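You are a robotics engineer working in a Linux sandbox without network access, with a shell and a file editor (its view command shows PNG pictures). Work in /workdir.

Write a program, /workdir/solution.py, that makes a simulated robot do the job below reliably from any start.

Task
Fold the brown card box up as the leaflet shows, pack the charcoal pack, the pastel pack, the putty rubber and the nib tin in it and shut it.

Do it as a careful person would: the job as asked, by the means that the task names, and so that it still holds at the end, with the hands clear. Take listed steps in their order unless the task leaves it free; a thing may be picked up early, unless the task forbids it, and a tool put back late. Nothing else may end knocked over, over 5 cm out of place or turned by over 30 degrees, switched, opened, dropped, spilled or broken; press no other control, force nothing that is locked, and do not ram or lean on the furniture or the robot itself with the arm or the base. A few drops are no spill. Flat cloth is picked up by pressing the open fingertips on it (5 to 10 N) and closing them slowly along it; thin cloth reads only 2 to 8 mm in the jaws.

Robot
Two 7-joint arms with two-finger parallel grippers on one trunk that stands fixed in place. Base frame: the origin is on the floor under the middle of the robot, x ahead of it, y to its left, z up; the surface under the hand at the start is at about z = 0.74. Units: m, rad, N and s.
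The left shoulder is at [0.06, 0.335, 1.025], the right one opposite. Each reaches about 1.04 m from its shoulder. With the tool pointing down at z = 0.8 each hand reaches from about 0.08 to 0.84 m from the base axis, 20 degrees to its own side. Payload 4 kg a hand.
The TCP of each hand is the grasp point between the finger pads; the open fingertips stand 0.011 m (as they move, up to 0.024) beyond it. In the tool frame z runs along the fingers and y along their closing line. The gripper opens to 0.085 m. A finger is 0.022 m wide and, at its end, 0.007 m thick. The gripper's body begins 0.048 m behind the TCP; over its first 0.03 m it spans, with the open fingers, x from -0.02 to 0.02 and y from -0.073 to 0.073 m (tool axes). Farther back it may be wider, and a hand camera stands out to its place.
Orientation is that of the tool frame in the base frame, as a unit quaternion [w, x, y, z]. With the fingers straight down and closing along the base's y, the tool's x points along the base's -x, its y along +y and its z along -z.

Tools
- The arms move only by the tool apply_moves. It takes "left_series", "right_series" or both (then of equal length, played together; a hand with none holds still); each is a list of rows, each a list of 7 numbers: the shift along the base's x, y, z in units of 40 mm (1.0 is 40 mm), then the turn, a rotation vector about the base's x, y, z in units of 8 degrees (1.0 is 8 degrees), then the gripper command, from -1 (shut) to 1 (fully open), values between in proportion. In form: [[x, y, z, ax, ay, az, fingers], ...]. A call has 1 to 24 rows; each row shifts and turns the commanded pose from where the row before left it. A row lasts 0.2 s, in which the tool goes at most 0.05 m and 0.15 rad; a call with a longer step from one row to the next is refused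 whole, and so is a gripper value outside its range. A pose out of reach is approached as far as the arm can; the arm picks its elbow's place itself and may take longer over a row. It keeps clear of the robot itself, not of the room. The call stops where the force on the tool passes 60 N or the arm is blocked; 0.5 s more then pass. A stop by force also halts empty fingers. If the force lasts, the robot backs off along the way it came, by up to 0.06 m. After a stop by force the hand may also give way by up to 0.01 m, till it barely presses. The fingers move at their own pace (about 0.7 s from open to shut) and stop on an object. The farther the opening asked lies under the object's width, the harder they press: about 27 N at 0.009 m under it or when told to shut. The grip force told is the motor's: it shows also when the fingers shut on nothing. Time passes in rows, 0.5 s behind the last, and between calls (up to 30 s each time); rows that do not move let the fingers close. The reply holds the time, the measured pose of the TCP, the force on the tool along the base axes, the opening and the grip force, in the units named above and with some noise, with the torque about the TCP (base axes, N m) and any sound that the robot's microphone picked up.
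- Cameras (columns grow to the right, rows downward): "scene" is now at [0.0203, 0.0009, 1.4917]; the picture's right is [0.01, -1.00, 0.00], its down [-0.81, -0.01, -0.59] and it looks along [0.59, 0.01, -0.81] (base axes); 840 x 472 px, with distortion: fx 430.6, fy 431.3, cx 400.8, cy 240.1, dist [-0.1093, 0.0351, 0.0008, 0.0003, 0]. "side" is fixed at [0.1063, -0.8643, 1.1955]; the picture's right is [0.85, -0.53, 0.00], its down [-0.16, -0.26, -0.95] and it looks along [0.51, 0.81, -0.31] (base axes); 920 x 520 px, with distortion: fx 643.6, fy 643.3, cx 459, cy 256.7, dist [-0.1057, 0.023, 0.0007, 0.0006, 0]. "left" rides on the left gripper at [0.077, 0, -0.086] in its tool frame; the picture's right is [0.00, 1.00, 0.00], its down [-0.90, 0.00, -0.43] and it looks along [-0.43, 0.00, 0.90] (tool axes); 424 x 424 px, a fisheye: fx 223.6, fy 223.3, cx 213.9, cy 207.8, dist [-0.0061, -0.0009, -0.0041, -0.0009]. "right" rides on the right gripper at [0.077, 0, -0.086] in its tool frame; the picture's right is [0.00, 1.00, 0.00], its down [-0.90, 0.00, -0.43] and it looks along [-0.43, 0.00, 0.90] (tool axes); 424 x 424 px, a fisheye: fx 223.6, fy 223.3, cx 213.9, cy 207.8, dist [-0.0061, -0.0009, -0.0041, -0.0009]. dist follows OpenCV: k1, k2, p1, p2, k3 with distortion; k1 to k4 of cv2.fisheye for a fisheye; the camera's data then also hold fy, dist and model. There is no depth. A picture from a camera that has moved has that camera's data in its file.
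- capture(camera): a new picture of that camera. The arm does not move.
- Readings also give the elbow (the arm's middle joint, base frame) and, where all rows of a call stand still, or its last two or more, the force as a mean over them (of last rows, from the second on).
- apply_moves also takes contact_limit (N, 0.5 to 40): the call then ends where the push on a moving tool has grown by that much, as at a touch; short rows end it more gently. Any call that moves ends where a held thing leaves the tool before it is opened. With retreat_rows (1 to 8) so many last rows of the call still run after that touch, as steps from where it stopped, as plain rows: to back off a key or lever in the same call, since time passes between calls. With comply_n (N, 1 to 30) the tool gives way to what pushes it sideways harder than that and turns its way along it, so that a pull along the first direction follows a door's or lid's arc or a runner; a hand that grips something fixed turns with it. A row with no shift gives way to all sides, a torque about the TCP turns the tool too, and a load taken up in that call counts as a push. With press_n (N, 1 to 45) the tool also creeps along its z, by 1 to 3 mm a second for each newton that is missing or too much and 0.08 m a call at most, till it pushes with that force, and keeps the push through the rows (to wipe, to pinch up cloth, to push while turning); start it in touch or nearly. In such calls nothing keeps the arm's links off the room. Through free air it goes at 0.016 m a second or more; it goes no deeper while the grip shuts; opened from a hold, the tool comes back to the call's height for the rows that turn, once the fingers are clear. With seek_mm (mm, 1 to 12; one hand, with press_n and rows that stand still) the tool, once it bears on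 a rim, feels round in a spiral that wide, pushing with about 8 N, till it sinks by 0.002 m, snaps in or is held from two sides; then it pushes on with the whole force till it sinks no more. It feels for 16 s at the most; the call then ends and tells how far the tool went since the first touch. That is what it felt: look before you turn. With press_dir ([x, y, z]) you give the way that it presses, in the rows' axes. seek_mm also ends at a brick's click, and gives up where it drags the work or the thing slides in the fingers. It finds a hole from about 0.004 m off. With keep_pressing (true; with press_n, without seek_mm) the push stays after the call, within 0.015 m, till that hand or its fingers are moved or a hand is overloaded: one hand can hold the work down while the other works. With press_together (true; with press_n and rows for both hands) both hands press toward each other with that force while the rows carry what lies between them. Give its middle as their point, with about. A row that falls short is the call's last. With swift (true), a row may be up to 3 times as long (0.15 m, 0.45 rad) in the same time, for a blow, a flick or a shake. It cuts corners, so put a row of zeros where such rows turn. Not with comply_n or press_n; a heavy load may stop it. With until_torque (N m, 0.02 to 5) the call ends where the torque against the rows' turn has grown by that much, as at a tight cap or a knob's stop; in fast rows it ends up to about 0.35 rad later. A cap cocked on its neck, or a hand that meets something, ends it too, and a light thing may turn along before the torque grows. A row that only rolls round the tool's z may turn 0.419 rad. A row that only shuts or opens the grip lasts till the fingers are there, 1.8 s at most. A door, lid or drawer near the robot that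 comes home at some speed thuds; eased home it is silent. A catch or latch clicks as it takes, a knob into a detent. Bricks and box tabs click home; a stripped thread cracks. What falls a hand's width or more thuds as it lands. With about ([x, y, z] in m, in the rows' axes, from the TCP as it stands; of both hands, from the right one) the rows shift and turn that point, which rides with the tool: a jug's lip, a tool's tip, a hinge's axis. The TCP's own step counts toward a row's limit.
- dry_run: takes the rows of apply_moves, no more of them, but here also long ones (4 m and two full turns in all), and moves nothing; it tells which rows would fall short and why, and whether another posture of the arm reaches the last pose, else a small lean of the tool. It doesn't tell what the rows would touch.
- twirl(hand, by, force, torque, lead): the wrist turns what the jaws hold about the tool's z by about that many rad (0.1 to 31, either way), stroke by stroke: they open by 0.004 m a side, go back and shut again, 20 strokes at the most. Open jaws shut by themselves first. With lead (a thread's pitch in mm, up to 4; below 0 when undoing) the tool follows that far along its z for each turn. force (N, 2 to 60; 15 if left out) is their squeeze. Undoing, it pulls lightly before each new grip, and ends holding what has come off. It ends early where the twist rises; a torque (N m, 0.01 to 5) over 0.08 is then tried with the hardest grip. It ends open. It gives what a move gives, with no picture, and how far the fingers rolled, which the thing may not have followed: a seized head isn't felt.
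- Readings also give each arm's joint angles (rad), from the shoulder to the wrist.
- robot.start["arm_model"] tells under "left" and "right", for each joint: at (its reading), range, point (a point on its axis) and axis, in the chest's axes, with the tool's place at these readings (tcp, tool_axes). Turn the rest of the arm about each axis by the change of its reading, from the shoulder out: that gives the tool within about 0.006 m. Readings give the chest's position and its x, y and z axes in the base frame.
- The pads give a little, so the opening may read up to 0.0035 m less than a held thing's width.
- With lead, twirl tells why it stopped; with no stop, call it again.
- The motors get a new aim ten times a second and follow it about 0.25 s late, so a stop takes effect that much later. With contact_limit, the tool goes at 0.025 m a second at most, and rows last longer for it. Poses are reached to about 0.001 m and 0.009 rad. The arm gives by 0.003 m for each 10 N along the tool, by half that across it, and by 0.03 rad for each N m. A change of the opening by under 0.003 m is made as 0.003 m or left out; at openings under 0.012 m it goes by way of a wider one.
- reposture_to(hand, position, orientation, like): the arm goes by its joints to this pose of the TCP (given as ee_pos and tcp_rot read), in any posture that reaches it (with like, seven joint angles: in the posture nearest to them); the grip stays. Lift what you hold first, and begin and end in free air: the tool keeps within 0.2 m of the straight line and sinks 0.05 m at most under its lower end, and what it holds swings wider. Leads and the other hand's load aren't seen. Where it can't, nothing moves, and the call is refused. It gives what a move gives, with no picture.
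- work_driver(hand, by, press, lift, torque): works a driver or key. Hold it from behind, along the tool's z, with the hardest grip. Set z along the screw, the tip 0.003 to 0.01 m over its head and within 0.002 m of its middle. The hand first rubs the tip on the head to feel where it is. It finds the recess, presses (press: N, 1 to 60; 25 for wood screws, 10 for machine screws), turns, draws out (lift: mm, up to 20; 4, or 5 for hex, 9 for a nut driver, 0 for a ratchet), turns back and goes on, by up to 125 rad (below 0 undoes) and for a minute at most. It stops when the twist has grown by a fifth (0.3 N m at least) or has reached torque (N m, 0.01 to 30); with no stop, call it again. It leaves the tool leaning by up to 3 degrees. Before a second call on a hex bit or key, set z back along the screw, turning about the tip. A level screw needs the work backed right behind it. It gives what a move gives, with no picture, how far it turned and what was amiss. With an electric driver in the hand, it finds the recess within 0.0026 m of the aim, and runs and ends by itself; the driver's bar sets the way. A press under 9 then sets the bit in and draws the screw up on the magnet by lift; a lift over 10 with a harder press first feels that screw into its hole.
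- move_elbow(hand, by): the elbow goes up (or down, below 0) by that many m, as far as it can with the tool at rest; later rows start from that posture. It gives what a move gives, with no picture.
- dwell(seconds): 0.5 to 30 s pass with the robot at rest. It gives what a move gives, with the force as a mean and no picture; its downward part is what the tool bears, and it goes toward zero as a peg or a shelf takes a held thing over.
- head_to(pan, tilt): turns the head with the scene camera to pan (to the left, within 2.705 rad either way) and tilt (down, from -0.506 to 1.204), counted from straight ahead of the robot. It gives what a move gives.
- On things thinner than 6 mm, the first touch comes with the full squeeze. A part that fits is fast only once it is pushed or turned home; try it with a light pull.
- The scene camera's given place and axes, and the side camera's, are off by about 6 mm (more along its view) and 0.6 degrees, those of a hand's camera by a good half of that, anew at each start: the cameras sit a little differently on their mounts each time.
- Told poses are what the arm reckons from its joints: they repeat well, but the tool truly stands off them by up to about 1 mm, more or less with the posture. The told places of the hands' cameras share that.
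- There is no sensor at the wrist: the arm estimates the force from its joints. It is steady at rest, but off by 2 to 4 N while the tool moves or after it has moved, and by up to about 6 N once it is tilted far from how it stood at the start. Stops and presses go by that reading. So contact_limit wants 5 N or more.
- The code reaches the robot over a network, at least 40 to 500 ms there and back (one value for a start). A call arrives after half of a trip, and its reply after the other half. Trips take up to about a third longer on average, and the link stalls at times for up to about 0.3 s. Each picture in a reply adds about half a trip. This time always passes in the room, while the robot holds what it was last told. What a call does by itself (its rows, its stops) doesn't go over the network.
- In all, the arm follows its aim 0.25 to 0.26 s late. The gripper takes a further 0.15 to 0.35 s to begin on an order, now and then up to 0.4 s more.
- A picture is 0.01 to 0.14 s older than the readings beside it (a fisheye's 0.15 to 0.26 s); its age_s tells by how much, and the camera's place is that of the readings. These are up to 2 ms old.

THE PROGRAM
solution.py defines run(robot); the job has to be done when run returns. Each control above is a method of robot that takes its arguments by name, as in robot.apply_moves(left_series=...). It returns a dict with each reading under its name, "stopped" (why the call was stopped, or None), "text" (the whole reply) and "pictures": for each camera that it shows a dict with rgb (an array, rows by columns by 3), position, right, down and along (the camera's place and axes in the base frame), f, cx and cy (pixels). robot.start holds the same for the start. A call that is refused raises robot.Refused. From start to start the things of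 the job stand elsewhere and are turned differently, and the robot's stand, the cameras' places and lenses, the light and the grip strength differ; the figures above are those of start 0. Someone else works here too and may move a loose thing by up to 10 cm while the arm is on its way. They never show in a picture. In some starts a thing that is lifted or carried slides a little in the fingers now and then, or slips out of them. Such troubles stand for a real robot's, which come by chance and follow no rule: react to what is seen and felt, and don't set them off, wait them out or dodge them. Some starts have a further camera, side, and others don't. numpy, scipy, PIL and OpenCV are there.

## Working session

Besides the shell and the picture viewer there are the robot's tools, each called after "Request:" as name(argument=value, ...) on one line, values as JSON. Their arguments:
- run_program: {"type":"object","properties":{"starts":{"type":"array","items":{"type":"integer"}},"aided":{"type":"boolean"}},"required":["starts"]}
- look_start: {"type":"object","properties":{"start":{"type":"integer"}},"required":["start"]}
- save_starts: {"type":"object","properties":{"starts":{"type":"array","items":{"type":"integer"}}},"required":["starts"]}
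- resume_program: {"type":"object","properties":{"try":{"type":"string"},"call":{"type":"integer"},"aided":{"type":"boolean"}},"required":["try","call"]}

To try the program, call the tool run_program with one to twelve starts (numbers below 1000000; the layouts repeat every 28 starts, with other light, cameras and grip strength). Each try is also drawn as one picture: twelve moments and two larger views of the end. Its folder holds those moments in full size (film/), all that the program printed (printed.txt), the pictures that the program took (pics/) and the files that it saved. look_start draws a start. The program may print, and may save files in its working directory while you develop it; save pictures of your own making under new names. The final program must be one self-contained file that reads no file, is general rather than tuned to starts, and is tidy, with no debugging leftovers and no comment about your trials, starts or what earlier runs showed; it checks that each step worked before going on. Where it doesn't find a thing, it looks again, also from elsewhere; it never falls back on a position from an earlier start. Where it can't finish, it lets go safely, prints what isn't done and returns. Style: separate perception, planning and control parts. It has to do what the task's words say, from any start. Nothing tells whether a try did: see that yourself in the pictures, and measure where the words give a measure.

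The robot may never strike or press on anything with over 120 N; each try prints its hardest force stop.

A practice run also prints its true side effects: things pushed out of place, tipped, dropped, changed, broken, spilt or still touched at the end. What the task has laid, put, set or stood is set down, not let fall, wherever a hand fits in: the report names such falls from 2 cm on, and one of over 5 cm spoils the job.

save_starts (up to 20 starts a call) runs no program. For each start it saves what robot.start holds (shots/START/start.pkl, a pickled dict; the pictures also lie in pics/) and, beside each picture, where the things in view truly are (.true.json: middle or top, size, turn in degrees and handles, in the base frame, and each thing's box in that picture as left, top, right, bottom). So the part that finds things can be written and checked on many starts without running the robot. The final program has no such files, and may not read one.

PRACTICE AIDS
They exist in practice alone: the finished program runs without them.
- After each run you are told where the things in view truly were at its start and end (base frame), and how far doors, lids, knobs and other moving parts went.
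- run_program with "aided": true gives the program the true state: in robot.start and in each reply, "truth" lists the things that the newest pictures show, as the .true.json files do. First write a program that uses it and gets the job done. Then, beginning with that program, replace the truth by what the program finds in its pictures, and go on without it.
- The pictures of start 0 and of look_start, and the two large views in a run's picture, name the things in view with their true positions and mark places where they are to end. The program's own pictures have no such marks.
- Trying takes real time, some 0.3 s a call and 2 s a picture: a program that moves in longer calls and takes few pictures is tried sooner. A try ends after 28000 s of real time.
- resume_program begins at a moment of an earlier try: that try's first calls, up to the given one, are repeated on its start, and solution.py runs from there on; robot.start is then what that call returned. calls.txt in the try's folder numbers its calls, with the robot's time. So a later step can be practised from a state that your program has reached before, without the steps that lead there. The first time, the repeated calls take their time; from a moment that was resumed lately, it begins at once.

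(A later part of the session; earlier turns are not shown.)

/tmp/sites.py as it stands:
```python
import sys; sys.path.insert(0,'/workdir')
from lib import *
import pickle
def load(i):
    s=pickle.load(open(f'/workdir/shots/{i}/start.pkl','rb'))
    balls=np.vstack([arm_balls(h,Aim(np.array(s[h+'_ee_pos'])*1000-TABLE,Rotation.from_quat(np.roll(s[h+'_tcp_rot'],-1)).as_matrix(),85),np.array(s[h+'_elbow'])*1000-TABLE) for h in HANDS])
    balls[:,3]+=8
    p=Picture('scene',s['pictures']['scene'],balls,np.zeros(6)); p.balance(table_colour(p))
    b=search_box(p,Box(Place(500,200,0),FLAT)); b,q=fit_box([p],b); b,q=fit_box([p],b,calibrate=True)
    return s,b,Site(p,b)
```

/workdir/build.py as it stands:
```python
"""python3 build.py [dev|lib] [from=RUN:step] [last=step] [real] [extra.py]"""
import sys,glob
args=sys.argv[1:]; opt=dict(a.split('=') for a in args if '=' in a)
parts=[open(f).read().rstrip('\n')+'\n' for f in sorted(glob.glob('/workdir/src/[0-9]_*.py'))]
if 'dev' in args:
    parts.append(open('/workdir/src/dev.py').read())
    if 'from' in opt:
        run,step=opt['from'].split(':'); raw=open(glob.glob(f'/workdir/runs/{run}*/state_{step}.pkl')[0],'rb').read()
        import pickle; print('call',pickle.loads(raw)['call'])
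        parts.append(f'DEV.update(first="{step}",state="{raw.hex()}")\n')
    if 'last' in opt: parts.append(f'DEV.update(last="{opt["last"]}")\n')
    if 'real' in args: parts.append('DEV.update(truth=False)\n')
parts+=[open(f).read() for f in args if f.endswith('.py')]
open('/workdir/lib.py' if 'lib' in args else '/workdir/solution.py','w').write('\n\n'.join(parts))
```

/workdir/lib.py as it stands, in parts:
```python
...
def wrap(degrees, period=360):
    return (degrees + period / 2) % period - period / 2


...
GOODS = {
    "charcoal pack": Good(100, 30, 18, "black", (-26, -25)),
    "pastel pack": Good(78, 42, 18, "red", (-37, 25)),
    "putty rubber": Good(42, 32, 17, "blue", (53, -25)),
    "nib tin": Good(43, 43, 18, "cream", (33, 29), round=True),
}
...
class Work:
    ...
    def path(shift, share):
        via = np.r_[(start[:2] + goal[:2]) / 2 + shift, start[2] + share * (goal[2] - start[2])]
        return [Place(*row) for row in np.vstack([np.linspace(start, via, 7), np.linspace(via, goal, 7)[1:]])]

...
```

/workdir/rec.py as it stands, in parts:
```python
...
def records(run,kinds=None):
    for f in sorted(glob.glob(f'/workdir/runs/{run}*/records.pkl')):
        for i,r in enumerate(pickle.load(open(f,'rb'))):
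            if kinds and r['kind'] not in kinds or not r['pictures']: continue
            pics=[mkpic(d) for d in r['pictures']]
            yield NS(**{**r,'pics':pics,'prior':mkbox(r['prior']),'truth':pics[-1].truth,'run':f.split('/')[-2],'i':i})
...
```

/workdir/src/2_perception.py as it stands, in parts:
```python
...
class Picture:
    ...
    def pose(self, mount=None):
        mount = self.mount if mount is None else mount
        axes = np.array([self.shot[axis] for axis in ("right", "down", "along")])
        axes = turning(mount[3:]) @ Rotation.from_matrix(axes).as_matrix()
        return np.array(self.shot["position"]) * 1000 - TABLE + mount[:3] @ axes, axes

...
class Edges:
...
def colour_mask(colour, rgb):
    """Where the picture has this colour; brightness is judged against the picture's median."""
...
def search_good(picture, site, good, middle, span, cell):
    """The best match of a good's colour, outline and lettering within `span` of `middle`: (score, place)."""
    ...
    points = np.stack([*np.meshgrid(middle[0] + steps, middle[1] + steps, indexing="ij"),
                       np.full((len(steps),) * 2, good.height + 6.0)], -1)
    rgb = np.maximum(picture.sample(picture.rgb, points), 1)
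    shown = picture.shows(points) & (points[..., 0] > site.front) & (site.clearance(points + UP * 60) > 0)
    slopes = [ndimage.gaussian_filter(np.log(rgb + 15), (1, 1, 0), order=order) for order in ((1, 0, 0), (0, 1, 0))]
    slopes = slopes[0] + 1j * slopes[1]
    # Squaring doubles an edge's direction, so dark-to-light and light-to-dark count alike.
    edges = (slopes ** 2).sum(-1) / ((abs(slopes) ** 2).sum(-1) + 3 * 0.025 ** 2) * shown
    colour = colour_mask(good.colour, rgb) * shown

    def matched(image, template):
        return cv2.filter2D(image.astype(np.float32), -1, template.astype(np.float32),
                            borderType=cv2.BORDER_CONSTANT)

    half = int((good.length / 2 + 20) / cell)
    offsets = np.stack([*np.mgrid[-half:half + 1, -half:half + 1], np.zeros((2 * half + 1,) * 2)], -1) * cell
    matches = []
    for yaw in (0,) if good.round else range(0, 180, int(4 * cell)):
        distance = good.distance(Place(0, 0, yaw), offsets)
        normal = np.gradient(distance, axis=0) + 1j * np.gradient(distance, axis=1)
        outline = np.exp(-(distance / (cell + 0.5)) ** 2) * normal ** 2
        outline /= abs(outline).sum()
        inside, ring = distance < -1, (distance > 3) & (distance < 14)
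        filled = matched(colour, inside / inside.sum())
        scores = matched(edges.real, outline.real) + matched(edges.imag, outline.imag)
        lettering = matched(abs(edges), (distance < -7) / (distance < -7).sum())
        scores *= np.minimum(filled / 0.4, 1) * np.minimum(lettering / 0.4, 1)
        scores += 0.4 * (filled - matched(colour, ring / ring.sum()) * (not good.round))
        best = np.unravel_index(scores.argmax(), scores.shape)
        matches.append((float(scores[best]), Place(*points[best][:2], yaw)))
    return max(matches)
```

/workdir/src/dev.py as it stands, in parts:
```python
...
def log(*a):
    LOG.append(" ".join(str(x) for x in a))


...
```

View /workdir/pics/m.png

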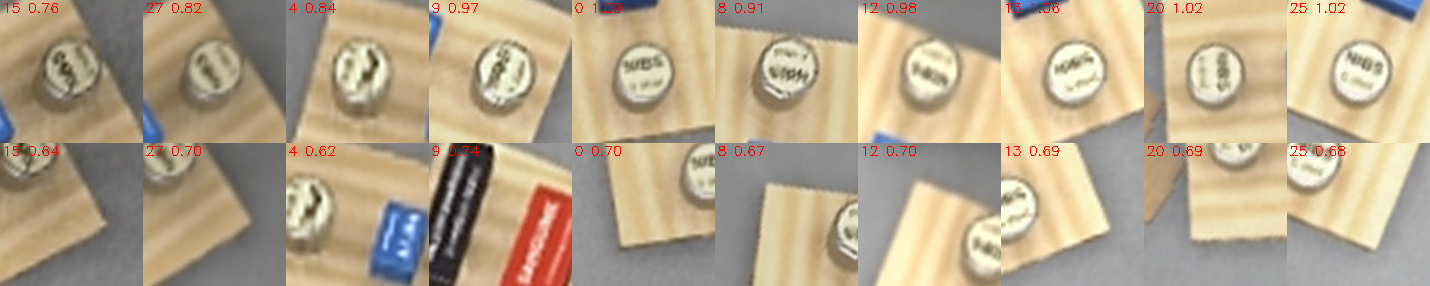

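```bash
cd /workdir && python3 - <<'EOF'
s=open('/workdir/src/2_perception.py').read()
s=s.replace('''        lettering = matched(abs(edges), (distance < -7) / (distance < -7).sum())
        scores *= np.minimum(filled / 0.4, 1) * np.minimum(lettering / 0.4, 1)
        scores += 0.4 * (filled - matched(colour, ring / ring.sum()) * (not good.round))
''','''        lettering = matched(marks, (distance < -7) / (distance < -7).sum())
        scores *= np.minimum(filled / 0.4, 1)
        scores += 0.4 * (filled - matched(colour, ring / ring.sum()) * (not good.round))
        scores *= np.clip(lettering / 0.2, 0.3, 1)
''')
s=s.replace('''    colour = colour_mask(good.colour, rgb) * shown
''','''    colour = colour_mask(good.colour, rgb) * shown
    green = np.log(rgb[..., 1] + 15)
    marks = abs(green - ndimage.median_filter(green, int(6 / cell) * 2 + 1)) > 0.1
''')
open('/workdir/src/2_perception.py','w').write(s)
EOF
python3 build.py lib; python3 /tmp/g1.py; cat > /tmp/g4.py <<'EOF'
import sys; sys.path.insert(0,'/workdir'); sys.path.insert(0,'/tmp')
from rec import *
sites=pickle.load(open('/tmp/sites.pkl','rb'))
for r in records('041',['find','carry']):
  for p in r.pics:
    if p.camera!='right': continue
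    out=[]
    for n,g in GOODS.items():
        c=np.array(p.things[n]['centre'])*1000
        sc,pl=search_good(p,sites[9],g,c[:2]+(20,-30),150,1.25)
        out.append(f"{sc:.2f} {np.array(pl[:2])-c[:2]} {0 if g.round else wrap(pl.yaw-p.things[n]['yaw'],180):3.0f} z{c[2]-740:.0f}".ljust(32))
    print(p.pose()[0].round(),*out)
EOF
python3 /tmp/g4.py
```

```text
 0 0.99/0.04   7 | 1.16/0.00   8 | 1.18/0.04   5 | 1.00/0.55   4  ||   1 1.03/0.02   1 | 1.14/0.01   2 | 1.17/0.06   3 | 1.00/0.44   4
 2 1.08/0.40  27 | 1.10/0.11  28 | 1.16/0.23  28 | 0.97/0.54  27  ||   3 1.03/0.03   9 | 1.18/0.00   9 | 1.20/0.00   9 | 0.96/0.44   9
 4 1.05/0.10  10 | 1.04/0.07   9 | 1.09/0.15   8 | 0.84/0.46  10  ||   5 1.07/0.14   9 | 1.17/0.00  10 | 1.18/0.00  10 | 0.92/0.54   6
 6 0.95/0.09   8 | 1.18/0.00   5 | 1.20/0.00   5 | 1.03/0.56   6  ||   7 1.00/0.24   9 | 1.11/0.00   9 | 1.13/0.03   7 | 0.97/0.46   9
 8 1.00/0.27  13 | 1.14/0.00  14 | 1.17/0.06  12 | 0.91/0.50  14  ||   9 1.07/0.14  11 | 1.17/0.08  12 | 1.18/0.11  11 | 0.97/0.44  11
10 1.09/0.11   3 | 1.14/0.00   4 | 1.13/0.01   5 | 1.02/0.54   4  ||  11 0.95/0.05   8 | 1.13/0.02   6 | 1.12/0.11   5 | 0.96/0.44   6
12 0.97/0.14   7 | 1.20/0.00   5 | 1.16/0.01   5 | 0.98/0.55   5  ||  13 1.02/0.02   6 | 1.13/0.00   7 | 1.21/0.02   5 | 1.06/0.52   4
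14 0.94/0.04   5 | 1.16/0.00   4 | 1.20/0.02   5 | 1.05/0.53   6  ||  15 1.02/0.04   7 | 1.15/0.01  10 | 1.14/0.07   9 | 0.76/0.49  10
16 1.03/0.22  10 | 1.09/0.01   8 | 1.18/0.02   8 | 0.98/0.50   9  ||  17 1.00/0.14  19 | 1.16/0.00   8 | 1.16/0.00  11 | 0.95/0.50  10
18 0.91/0.13   6 | 1.14/0.00   6 | 1.15/0.01   4 | 1.06/0.39   4  ||  19 0.96/0.04   2 | 1.14/0.00   3 | 1.16/0.00   2 | 1.04/0.55   2
20 1.04/0.17  22 | 1.18/0.00  20 | 1.16/0.06  15 | 1.02/0.59  14  ||  21 0.98/0.04  19 | 1.17/0.00   5 | 1.16/0.01   7 | 1.04/0.59   6
22 0.98/0.15   9 | 1.18/0.01   7 | 1.17/0.01   9 | 1.00/0.49   8  ||  23 1.08/0.06  10 | 1.21/0.01   9 | 1.15/0.09   7 | 0.96/0.54   8
24 1.08/0.10   3 | 1.11/0.02   0 | 1.07/0.07   1 | 1.07/0.54   6  ||  25 1.02/0.03  12 | 1.18/0.00  12 | 1.15/0.00  12 | 1.02/0.56  10
26 1.04/0.03  13 | 1.09/0.04  16 | 1.16/0.07  16 | 1.14/0.47  16  ||  27 0.98/0.02   4 | 1.16/0.00   6 | 1.16/0.04   6 | 0.82/0.40   6
[444.  30. 295.] 1.19 [-1.2  0. ]  -2 z17         1.19 [-1.2  1.2]   1 z17         1.19 [-1.2  1.2]  -2 z16         0.95 [-2.5  0. ]   0 z17        
[483.  53. 218.] 1.20 [0.  1.2]  -2 z17           1.20 [-1.2  1.2]   1 z17         1.19 [-1.2  0. ]  -2 z16         0.98 [-2.5  0. ]   0 z17        
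[392. 208. 133.] 0.44 [5.  1.2]   0 z27           0.28 [8.8 8.8]  -9 z17           0.00 [-130. -180.]  18 z16       0.02 [ 76.2 108.8]   0 z17      
[443. -36. 294.] 1.10 [-1.2 -5. ]   0 z12         1.20 [-1.2  0. ]   1 z17         1.20 [-1.2  1.2]  -2 z16         0.91 [-1.2  0. ]   0 z17        
[459.  -9. 216.] 0.72 [ 0.  -1.2]   0 z12         1.19 [1.2 0. ]   1 z17           1.20 [-1.2  1.2]  -2 z16         0.96 [-1.2  0. ]   0 z17        
[381. 257. 131.] 0.50 [-8.8  2.5]  -5 z12         0.60 [-21.2   6.2]  85 z26       0.00 [-130. -180.]  18 z16       0.00 [-130. -180.]   0 z17      
[ 444. -100.  295.] 0.85 [ 1.2 -5. ]  -1 z12         0.69 [  5. -40.]  10 z12         1.23 [0.  1.2]  -2 z16           0.91 [0.  1.2]   0 z17          
[434. -72. 218.] 0.19 [-71.2 -45. ]  39 z12       0.01 [-47.5 -83.8]  35 z12       1.24 [0.  1.2]  -2 z16           0.95 [-1.2  0. ]   0 z17        
[470. 208. 133.] 0.36 [5.  2.5]  -1 z12           1.04 [0. 0.]   0 z12             0.42 [-16.2   1.2]  10 z26       0.00 [-130. -180.]   0 z17      
[ 444. -166.  295.] 0.35 [-12.5 -63.8]  -1 z12       0.00 [-130. -180.]  -5 z12       0.35 [ 1.2 -2.5]   0 z11         0.89 [0. 0.]   0 z17            
```

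```bash
cd /workdir && ls && wc -l src/* && cat build.py
```

```text
build.py
cam.py
dev.py
exp.py
kin.py
lib.py
mont.py
old
pics
rec.py
runs
shots
show_truth.py
solution.py
src
start0
steps.py
topall.py
  186 src/1_model.py
  354 src/2_perception.py
  542 src/3_planning.py
  222 src/4_control.py
  178 src/5_job.py
  173 src/dev.py
 1655 total
"""python3 build.py [dev|lib] [from=RUN:step] [last=step] [real] [extra.py]"""
import sys,glob
args=sys.argv[1:]; opt=dict(a.split('=') for a in args if '=' in a)
parts=[open(f).read().rstrip('\n')+'\n' for f in sorted(glob.glob('/workdir/src/[0-9]_*.py'))]
if 'dev' in args:
    parts.append(open('/workdir/src/dev.py').read())
    if 'from' in opt:
        run,step=opt['from'].split(':'); raw=open(glob.glob(f'/workdir/runs/{run}*/state_{step}.pkl')[0],'rb').read()
        import pickle; print('call',pickle.loads(raw)['call'])
        parts.append(f'DEV.update(first="{step}",state="{raw.hex()}")\n')
    if 'last' in opt: parts.append(f'DEV.update(last="{opt["last"]}")\n')
    if 'real' in args: parts.append('DEV.update(truth=False)\n')
parts+=[open(f).read() for f in args if f.endswith('.py')]
open('/workdir/lib.py' if 'lib' in args else '/workdir/solution.py','w').write('\n\n'.join(parts))
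```

```bash
cd /workdir && cat src/0_*.py src/1_model.py
```

```text
"""Fold the card box as its leaflet shows, pack the four goods and shut the lid.

Lengths are in mm and angles in degrees. The table frame is the robot's base frame
lowered onto the table top. The box frame has its origin under the middle of the
box's floor, x to the box's right and y toward its lid.
"""
from typing import NamedTuple

import cv2
import numpy as np
from scipy import ndimage
from scipy.optimize import least_squares
from scipy.spatial.transform import Rotation

HANDS = ("left", "right")
OTHER = {"left": "right", "right": "left"}
SIGN = {"left": -1, "right": 1}
TABLE = np.array([0.0, 0.0, 740.0])
UP = np.array([0.0, 0.0, 1.0])


class Trouble(Exception):
    """A step did not go as planned."""


# ---------------------------------------------------------------------------
# Geometry and the model of the box
# ---------------------------------------------------------------------------

def sin(degrees):
    return np.sin(np.radians(degrees))


def cos(degrees):
    return np.cos(np.radians(degrees))


def heading(degrees):
    return np.array([cos(degrees), sin(degrees)])


def wrap(degrees, period=360):
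    return (degrees + period / 2) % period - period / 2


def unit(vector):
    vector = np.asarray(vector, float)
    return vector / np.maximum(np.linalg.norm(vector, axis=-1, keepdims=True), 1e-9)


def turning(vector):
    """The matrix of a rotation vector given in degrees."""
    return Rotation.from_rotvec(np.radians(vector)).as_matrix()


class Place(NamedTuple):
    """Where a thing lies on the table."""
    x: float
    y: float
    yaw: float

    def rotation(self):
        return turning(UP * self.yaw)

    def to_table(self, points):
        return np.asarray(points) @ self.rotation().T + (self.x, self.y, 0)

    def to_own(self, points):
        return (np.asarray(points) - (self.x, self.y, 0)) @ self.rotation()


def apart(first, second):
    """How far two places of the box differ, at its rim."""
    return np.hypot(first.x - second.x, first.y - second.y) + 2 * abs(wrap(first.yaw - second.yaw))


CARD = 3.0
HALF_WIDTH = 91.5
HALF_DEPTH = 76.6
WALL = 47.0
LID = 142.9


class Panel(NamedTuple):
    """A panel of the flat blank; it folds up about a line through `hinge`."""
    parent: str
    hinge: tuple
    outward: tuple
    outline: list


def blank_panels():
    def band(half, y, far_half, far_y):
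        return [(-half, y), (half, y), (far_half, far_y), (-far_half, far_y)]

    panels = {
        "floor": Panel("", (0, 0), (0, 1), band(91.5, -76.6, 91.5, 76.6)),
        "front wall": Panel("floor", (0, -76.6), (0, -1), band(91.5, -76.6, 91.5, -123.5)),
        "wall top": Panel("front wall", (0, -123.5), (0, -1), band(88, -123.5, 88, -130.4)),
        "inner wall": Panel("wall top", (0, -130.4), (0, -1), band(88, -130.4, 87, -177.5)),
        "back wall": Panel("floor", (0, 76.6), (0, 1), band(91.5, 76.6, 91.5, 123.6)),
        "lid": Panel("back wall", (0, 123.6), (0, 1), band(87, 123.6, 87, 266.5)),
        "lid flap": Panel("lid", (0, 266.5), (0, 1), band(81, 266.5, 72, 304)),
    }
    pairs = {
        "side": Panel("floor", (91.5, 0), (1, 0),
                      [(91.5, -73.2), (138.8, -73.2), (138.8, 73.2), (91.5, 73.2)]),
        "back ear": Panel("side", (116, 73.2), (0, 1),
                          [(94, 73.2), (138, 73.2), (138, 108), (128, 126.4), (94, 126.4)]),
        "front ear": Panel("side", (116, -73.2), (0, -1),
                           [(94, -73.2), (138, -73.2), (138, -114), (128, -131.6), (94, -131.6)]),
        "lid wing": Panel("lid", (87, 200), (1, 0),
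                          [(87, 128.5), (100, 135.5), (110, 145), (119, 157.5), (126, 172),
                           (126, 246), (87, 259)]),
    }
    for side, sign in SIGN.items():
        for name, panel in pairs.items():
            mirror = np.array([sign, 1])
            parent = f"{side} side" if panel.parent == "side" else panel.parent
            panels[f"{side} {name}"] = Panel(parent, *(mirror * part for part in panel[1:]))
    return {name: Panel(p.parent, *(np.array(part, float) for part in p[1:]))
            for name, p in panels.items()}


PANELS = blank_panels()
FLAT = {name: 0.0 for name in PANELS if name != "floor"}


class Box(NamedTuple):
    """The state of the box. Tipped, it lies on back wall and lid with its tray raised."""
    place: Place
    angles: dict
    tipped: bool = False

    def folded(self, angles):
        return self._replace(angles={**self.angles, **angles})

    def frames(self):
        """For each panel, the 4 x 4 map from the flat blank to the box frame."""
        frames = {"floor": np.eye(4)}
        for name, angle in self.angles.items():
            panel = PANELS[name]
            pivot = np.r_[panel.hinge, CARD / 2]
            fold = np.eye(4)
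            fold[:3, :3] = turning(np.array([panel.outward[1], -panel.outward[0], 0]) * angle)
            fold[:3, 3] = pivot - fold[:3, :3] @ pivot
            frames[name] = frames[panel.parent] @ fold
        if self.tipped:
            ground = np.linalg.inv(frames["back wall"])
            frames = {name: ground @ frame for name, frame in frames.items()}
        return frames

    def faces(self, height=CARD / 2):
        """For each panel, its corners in the box frame."""
        return {name: PANELS[name].outline @ frame[:3, :2].T + frame[:3, 2] * height + frame[:3, 3]
                for name, frame in self.frames().items()}

    def rim_points(self):
        """Points along all panel edges, in the box frame."""
        return np.vstack([np.linspace(face, np.roll(face, 1, 0), 4, endpoint=False).reshape(-1, 3)
                          for face in self.faces().values()])


class Good(NamedTuple):
    """A thing to pack: its size, its look and its seat in the box frame."""
    length: float
    width: float
    height: float
    colour: str
    seat: tuple
    round: bool = False

    def distance(self, place, points):
        """How far the points are beside the good when it lies at that place; below zero over it."""
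        own = np.abs(place.to_own(points)[..., :2])
        if self.round:
            return np.linalg.norm(own, axis=-1) - self.width / 2
        return (own - (self.length / 2, self.width / 2)).max(-1)


GOODS = {
    "charcoal pack": Good(100, 30, 18, "black", (-26, -25)),
    "pastel pack": Good(78, 42, 18, "red", (-37, 25)),
    "putty rubber": Good(42, 32, 17, "blue", (53, -25)),
    "nib tin": Good(43, 43, 18, "cream", (33, 29), round=True),
}cat: 'src/0_*.py': No such file or directory
```

```bash
cd /workdir && cat src/2_perception.py
```

```text
# ---------------------------------------------------------------------------
# Perception: pictures and the table
# ---------------------------------------------------------------------------

class Picture:
    """A camera picture. `mount` corrects the camera's told pose: a shift and a turn in its own axes."""

    def __init__(self, camera, shot, robot_balls, mount):
        self.camera = camera
        self.shot = shot
        self.robot_balls = robot_balls
        self.mount = mount
        self.rgb = shot["rgb"].astype(np.float32)
        self.balance(np.ones(3))

    def balance(self, grey):
        """Scale the colours so that the table is grey; card is then what is warm."""
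        self.rgb = self.rgb * (np.mean(grey) / grey).astype(np.float32)
        self.warmth = self.rgb[..., 0] - self.rgb[..., 2]

    def pose(self, mount=None):
        mount = self.mount if mount is None else mount
        axes = np.array([self.shot[axis] for axis in ("right", "down", "along")])
        axes = turning(mount[3:]) @ Rotation.from_matrix(axes).as_matrix()
        return np.array(self.shot["position"]) * 1000 - TABLE + mount[:3] @ axes, axes

    def project(self, points):
        origin, axes = self.pose()
        x, y, z = np.moveaxis((points - origin) @ axes.T, -1, 0)
        k = self.shot["dist"]
        if self.shot["model"] == "fisheye":
            radius = np.hypot(x, y) + 1e-9
            angle = np.arctan2(radius, z)
            scale = angle * np.polyval([*k[::-1], 1], angle ** 2) / radius
            u, v = x * scale, y * scale
        else:
            x, y = x / np.maximum(z, 1), y / np.maximum(z, 1)
            square = x * x + y * y
            scale = np.polyval([k[4], k[1], k[0], 1], square)
            u = x * scale + 2 * k[2] * x * y + k[3] * (square + 2 * x * x)
            v = y * scale + 2 * k[3] * x * y + k[2] * (square + 2 * y * y)
        return np.stack([self.shot["f"] * u + self.shot["cx"], self.shot["fy"] * v + self.shot["cy"]], -1)

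    def sample(self, image, points):
        """The image's values at a two-dimensional array of points in space."""
        return cv2.remap(image, self.project(points).astype(np.float32), None, cv2.INTER_CUBIC,
                         borderMode=cv2.BORDER_REPLICATE)

    def shows(self, points):
        """Whether the points are in the picture and not behind the robot."""
        pixels = self.project(points)
        shown = ((pixels > 4) & (pixels < np.array(self.rgb.shape[1::-1]) - 5)).all(-1)
        origin = self.pose()[0]
        rays = points - origin
        lengths = np.linalg.norm(rays, axis=-1)
        for *centre, radius in self.robot_balls:
            offset = centre - origin
            along = np.clip(rays @ offset / lengths, 0, lengths)
            shown &= offset @ offset - 2 * along * (rays @ offset) / lengths + along ** 2 > radius ** 2
        return shown


CELL = 4.0
GRID = np.stack([*np.mgrid[60:1000:CELL, -560:720:CELL], np.zeros((235, 320))], -1)


def cells(points):
    return (points[..., :2] - GRID[0, 0, :2]) / CELL


def table_colour(picture):
    """The commonest dull colour in the middle of the table."""
    points = GRID[65:165, 60:270]
    colours = picture.sample(picture.rgb, points)[picture.shows(points)]
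    colours = colours[(colours.min(1) > 50) & (colours.max(1) < 245)]
    saturation = 1 - colours.min(1) / colours.max(1)
    return np.median(colours[saturation < np.percentile(saturation, 20) + 0.08], axis=0)


def card_mask(rgb):
    red, green, blue = np.moveaxis(rgb + 1, -1, 0)
    return (red > 1.3 * blue) & (red < 3 * blue) & (red > 1.1 * green) & (green > 1.08 * blue) & (red > 45)


def shadow_of(box, origin):
    """The cells of the table that the box hides from a camera at `origin`."""
    mask = np.zeros(GRID.shape[:2], np.uint8)
    for face in box.faces().values():
        corners = box.place.to_table(face)
        corners = origin + (corners - origin) * origin[2] / (origin[2] - corners[:, 2:])
        cv2.fillPoly(mask, [np.round(cells(corners)[:, ::-1] * 16).astype(np.int32)], 1, shift=4)
    return mask > 0


def spread(mask, distance):
    return ndimage.distance_transform_edt(~mask) * CELL <= distance


def hulls(mask, least):
    """The convex hulls of the mask's patches that have at least so many cells."""
    filled = np.zeros(mask.shape, np.uint8)
    for contour in cv2.findContours(mask.astype(np.uint8), cv2.RETR_EXTERNAL, cv2.CHAIN_APPROX_SIMPLE)[0]:
        if cv2.contourArea(contour) >= least:
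            cv2.fillConvexPoly(filled, cv2.convexHull(contour), 1)
    return filled > 0


class Site:
    """What else stands on the table: low things, tall white ones and the front edge."""

    HEIGHTS = (35, 280)

    def __init__(self, picture, box):
        rgb = np.maximum(picture.sample(picture.rgb, GRID), 1)
        hidden = ~picture.shows(GRID)
        under_box = spread(shadow_of(box, picture.pose()[0]), 12)
        slope = np.max([ndimage.gaussian_gradient_magnitude(np.log(rgb[..., c]), 1) for c in range(3)], 0)
        dull = ndimage.gaussian_filter(1 - rgb.min(-1) / rgb.max(-1), 1) < 0.2
        patches, _ = ndimage.label(ndimage.binary_opening((slope < 0.035) & dull & ~hidden))
        beside_box = patches[spread(under_box, 12) & (patches > 0)]
        table = np.isin(patches, np.flatnonzero(np.bincount(beside_box) > 15))
        table &= np.isin(patches, np.flatnonzero(np.bincount(patches.ravel()) > 1500))
        self.front = np.percentile(GRID[np.argmax(table[:, 70:270], axis=0), 0, 0], 25) - 6
        taken = ~(spread(table, 6) | under_box | hidden) & (GRID[..., 0] > self.front + 12)
        taken = ndimage.binary_opening(taken, iterations=2)
        white = taken & dull & (rgb.mean(-1) > 1.2 * np.median(rgb[table]))
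        tall = spread(hulls(spread(ndimage.binary_opening(white, np.ones((3, 3))), 8), 600), 4) & taken
        self.distances = [(ndimage.distance_transform_edt(~mask) - ndimage.distance_transform_edt(mask)) * CELL
                          if mask.any() else np.full(mask.shape, 1e3) for mask in (taken, tall)]

    def clearance(self, points):
        """How far the points are from those things; below zero inside them."""
        index = np.moveaxis(cells(points), -1, 0)
        gaps = []
        for distances, height in zip(self.distances, self.HEIGHTS):
            beside = ndimage.map_coordinates(distances, index, order=1, mode="nearest")
            above = points[..., 2] - height
            gaps.append(np.where((beside > 0) & (above > 0), np.hypot(beside, above), np.maximum(beside, above)))
        return np.minimum(*gaps)


# ---------------------------------------------------------------------------
# Perception: the box
# ---------------------------------------------------------------------------

def search_box(picture, box):
    """The place where the box's outline best matches the card-coloured part of the table."""
    evidence = np.where(card_mask(picture.sample(picture.rgb, GRID)), 1.0, -1.0) * picture.shows(GRID)
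    evidence = evidence.astype(np.float32)
    origin = picture.pose()[0]
    place = box.place
    for yaws in (np.arange(-180, 180, 5.0), np.arange(-6, 7, 1.5)):
        matches = []
        anchor = np.round(cells(np.array(place))).astype(int)
        x, y = GRID[tuple(anchor)][:2]
        for yaw in place.yaw + yaws:
            inside = shadow_of(box._replace(place=Place(x, y, yaw)), origin)
            template = inside - 1.0 * (ndimage.binary_dilation(inside, iterations=4) & ~inside)
            rows, columns = ndimage.find_objects((template != 0).astype(int))[0]
            scores = cv2.filter2D(evidence, -1, template[rows, columns].astype(np.float32),
                                  anchor=(int(anchor[1] - columns.start), int(anchor[0] - rows.start)),
                                  borderType=cv2.BORDER_CONSTANT)
            best = np.unravel_index(scores.argmax(), scores.shape)
            matches.append((scores[best], Place(*GRID[best][:2], wrap(yaw))))
        place = max(matches)[1]
    return box._replace(place=place)


def edge_samples():
    """Points along every panel's edges: its index, the point, and the directions along and out."""
    samples = []
    for index, panel in enumerate(PANELS.values()):
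        for start, end in zip(panel.outline, np.roll(panel.outline, -1, 0)):
            count = int(np.linalg.norm(end - start) / 6)
            along = unit(end - start)
            out = np.array([along[1], -along[0]])
            out *= np.sign(out @ (start - panel.outline.mean(0)))
            samples += [(index, (*point, CARD / 2), (*along, 0), (*out, 0))
                        for point in np.linspace(start, end, count + 1)[1:-1]]
    return [np.array(column) for column in zip(*samples)]


EDGE_PANEL, EDGE_POINT, EDGE_ALONG, EDGE_OUT = edge_samples()


def panel_frames(box):
    """For each panel, the rotation and shift from the flat blank to the table frame."""
    frames = np.array(list(box.frames().values()))
    return box.place.rotation() @ frames[:, :3, :3], box.place.to_table(frames[:, :3, 3])


def on_panels(frames, panels, vectors, shifted=True):
    rotations, shifts = frames
    return np.einsum("nij,nj->ni", rotations[panels], vectors) + shifts[panels] * shifted


def card_on_rays(frames, origin, points, margin):
    """For each panel and point, how far before the point the ray from the camera meets that panel."""
    lengths = np.linalg.norm(points - origin, axis=1)
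    before = np.full((len(PANELS), len(points)), -np.inf)
    for index, (panel, rotation, shift) in enumerate(zip(PANELS.values(), *frames)):
        eye, rays = (origin - shift) @ rotation, (points - origin) @ rotation
        share = (CARD / 2 - eye[2]) / (rays[:, 2] + 1e-9)
        spots = eye[:2] + share[:, None] * rays[:, :2]
        sides = unit(np.roll(panel.outline, -1, 0) - panel.outline)[:, ::-1] * (1, -1)
        sides *= np.sign(np.sum(sides * (panel.outline - panel.outline.mean(0)), 1))[:, None]
        inside = (spots @ sides.T - np.sum(sides * panel.outline, 1) < margin).all(1) & (share > 0)
        before[index, inside] = ((1 - share) * lengths)[inside]
    return before


class Edges:
    """The box's edges that a picture should show, and how the picture changes across them."""

    def __init__(self, picture, box, chosen=slice(None)):
        frames = panel_frames(box)
        origin = picture.pose()[0]
        panels, local = EDGE_PANEL[chosen], EDGE_POINT[chosen]
        along = on_panels(frames, panels, EDGE_ALONG[chosen], False)
        across = unit(np.cross(along, on_panels(frames, panels, local) - origin))
        across *= np.sign(np.sum(across * on_panels(frames, panels, EDGE_OUT[chosen], False), 1))[:, None]
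        local = local + UP * np.sign(np.sum(across * frames[0][panels, :, 2], 1))[:, None] * CARD / 2
        points = on_panels(frames, panels, local)
        pixel = np.linalg.norm(points - origin, axis=1) / picture.shot["f"]
        covering = card_on_rays(frames, origin, points, 1)
        covering[panels, np.arange(len(panels))] = -np.inf
        beyond = card_on_rays(frames, origin, points + across * (2.5 * pixel)[:, None], 1).max(0)
        seen = (covering.max(0) < 3) & picture.shows(points)
        self.picture = picture
        self.outer = (beyond == -np.inf)[seen]
        self.panels, self.local, self.points = panels[seen], local[seen], points[seen]
        self.along, self.across, self.pixel = along[seen], across[seen], pixel[seen]

    def profiles(self, image, offsets):
        """The image across each edge, at offsets in pixels, averaged a little along the edge."""
        steps = (self.across * self.pixel[:, None])[:, None] * offsets[:, None]
        return np.mean([self.picture.sample(image, (self.points + self.along * shift)[:, None] + steps)
                        for shift in (-2, 0, 2)], axis=0)

    def measure(self, reach):
        """How many pixels farther out each outer edge lies, and whether it was found."""
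        offsets = np.arange(-reach - 2, reach + 2.1, 0.5)
        warmth = self.profiles(self.picture.warmth, offsets)
        drop = -ndimage.gaussian_filter1d(warmth, 1.6, order=1, mode="nearest") * 2
        best = np.argmax(drop[:, 4:-4] * np.exp(-0.3 * (offsets[4:-4] / reach) ** 2), axis=1) + 4
        left, peak, right = (drop[np.arange(len(best)), best + step] for step in (-1, 0, 1))
        found = self.outer & (peak > 6) & (peak >= left) & (peak >= right)
        return offsets[best] + 0.25 * (left - right) / np.minimum(left - 2 * peak + right, -1e-6), found


def fit_box(pictures, box, hinges=(), calibrate=False, reaches=(6, 4, 3, 2, 2)):
    """Move the box, these hinges and perhaps the camera mounts until the outlines match the pictures.

    Returns the box and the share of its outline that was found where it should be.
    """
    cameras = sorted({picture.camera for picture in pictures}) if calibrate else []
    mounts = {picture.camera: picture.mount for picture in pictures}
    expected = np.r_[box.place, [box.angles[name] for name in hinges], np.zeros(6 * len(cameras))]
    doubt = np.r_[50, 50, 20, [8] * len(hinges), [4, 4, 4, 0.4, 0.4, 0.4] * len(cameras)]
    state = expected.copy()

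    def unpack(values):
        trial = box._replace(place=Place(*values[:3])).folded(dict(zip(hinges, values[3:])))
        return trial, {**mounts, **dict(zip(cameras, values[3 + len(hinges):].reshape(-1, 6)))}

    def misfit(values, sightings):
        trial, trial_mounts = unpack(values)
        frames = panel_frames(trial)
        parts = []
        for picture, panels, local, normals in sightings:
            origin, axes = picture.pose(trial_mounts[picture.camera])
            parts.append(np.sum((on_panels(frames, panels, local) - origin) @ axes.T * normals, 1))
        return np.concatenate(parts)

    for reach in reaches:
        sightings, wanted = [], 0
        for picture in pictures:
            edges = Edges(picture, unpack(state)[0])
            if not edges.outer.any():
                continue
            offset, found = edges.measure(reach)
            origin, axes = picture.pose()
            spots = edges.points + edges.across * (offset * edges.pixel)[:, None]
            normals = unit(np.cross(edges.along, spots - origin)) @ axes.T / edges.pixel[:, None]
            sightings.append((picture, edges.panels[found], edges.local[found], normals[found]))
            wanted += edges.outer.sum()
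        if wanted < 30:
            return box, 0.0
        errors = misfit(state, sightings)
        slopes = np.column_stack([(misfit(state + nudge, sightings) - errors) / 0.01
                                  for nudge in np.eye(len(state)) * 0.01])
        change = np.zeros(len(state))
        for _ in range(8):
            weights = 1 / (1 + ((errors + slopes @ change) / (reach / 4)) ** 2)
            change = np.linalg.solve(slopes.T * weights @ slopes + np.diag(doubt ** -2.0),
                                     (expected - state) / doubt ** 2 - slopes.T * weights @ errors)
        state += change
        for picture in pictures:
            picture.mount = unpack(state)[1][picture.camera]
    return unpack(state)[0], np.sum(np.abs(errors + slopes @ change) < 1) / wanted


# ---------------------------------------------------------------------------
# Perception: the goods
# ---------------------------------------------------------------------------

def colour_mask(colour, rgb):
    """Where the picture has this colour; brightness is judged against the picture's median."""
    red, green, blue = np.moveaxis(rgb, -1, 0)
    light = rgb.mean(-1) / np.median(rgb.mean(-1))
    dull = rgb.min(-1) > 0.65 * rgb.max(-1) - 8
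    return {"black": dull & (light < 0.6),
            "red": red > 1.55 * np.maximum(green, blue),
            "blue": (blue > 1.35 * red) & (blue > 1.1 * green),
            "cream": dull & (light > 1.05)}[colour]


def search_good(picture, site, good, middle, span, cell):
    """The best match of a good's colour, outline and lettering within `span` of `middle`: (score, place)."""
    steps = np.arange(-span, span + cell, cell)
    points = np.stack([*np.meshgrid(middle[0] + steps, middle[1] + steps, indexing="ij"),
                       np.full((len(steps),) * 2, good.height + 6.0)], -1)
    rgb = np.maximum(picture.sample(picture.rgb, points), 1)
    shown = picture.shows(points) & (points[..., 0] > site.front) & (site.clearance(points + UP * 60) > 0)
    slopes = [ndimage.gaussian_filter(np.log(rgb + 15), (1, 1, 0), order=order) for order in ((1, 0, 0), (0, 1, 0))]
    slopes = slopes[0] + 1j * slopes[1]
    # Squaring doubles an edge's direction, so dark-to-light and light-to-dark count alike.
    edges = (slopes ** 2).sum(-1) / ((abs(slopes) ** 2).sum(-1) + 3 * 0.025 ** 2) * shown
    colour = colour_mask(good.colour, rgb) * shown
    green = np.log(rgb[..., 1] + 15)
    marks = abs(green - ndimage.median_filter(green, int(6 / cell) * 2 + 1)) > 0.1

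    def matched(image, template):
        return cv2.filter2D(image.astype(np.float32), -1, template.astype(np.float32),
                            borderType=cv2.BORDER_CONSTANT)

    half = int((good.length / 2 + 20) / cell)
    offsets = np.stack([*np.mgrid[-half:half + 1, -half:half + 1], np.zeros((2 * half + 1,) * 2)], -1) * cell
    matches = []
    for yaw in (0,) if good.round else range(0, 180, int(4 * cell)):
        distance = good.distance(Place(0, 0, yaw), offsets)
        normal = np.gradient(distance, axis=0) + 1j * np.gradient(distance, axis=1)
        outline = np.exp(-(distance / (cell + 0.5)) ** 2) * normal ** 2
        outline /= abs(outline).sum()
        inside, ring = distance < -1, (distance > 3) & (distance < 14)
        filled = matched(colour, inside / inside.sum())
        scores = matched(edges.real, outline.real) + matched(edges.imag, outline.imag)
        lettering = matched(marks, (distance < -7) / (distance < -7).sum())
        scores *= np.minimum(filled / 0.4, 1)
        scores += 0.4 * (filled - matched(colour, ring / ring.sum()) * (not good.round))
        scores *= np.clip(lettering / 0.2, 0.3, 1)
        best = np.unravel_index(scores.argmax(), scores.shape)
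        matches.append((float(scores[best]), Place(*points[best][:2], yaw)))
    return max(matches)
```

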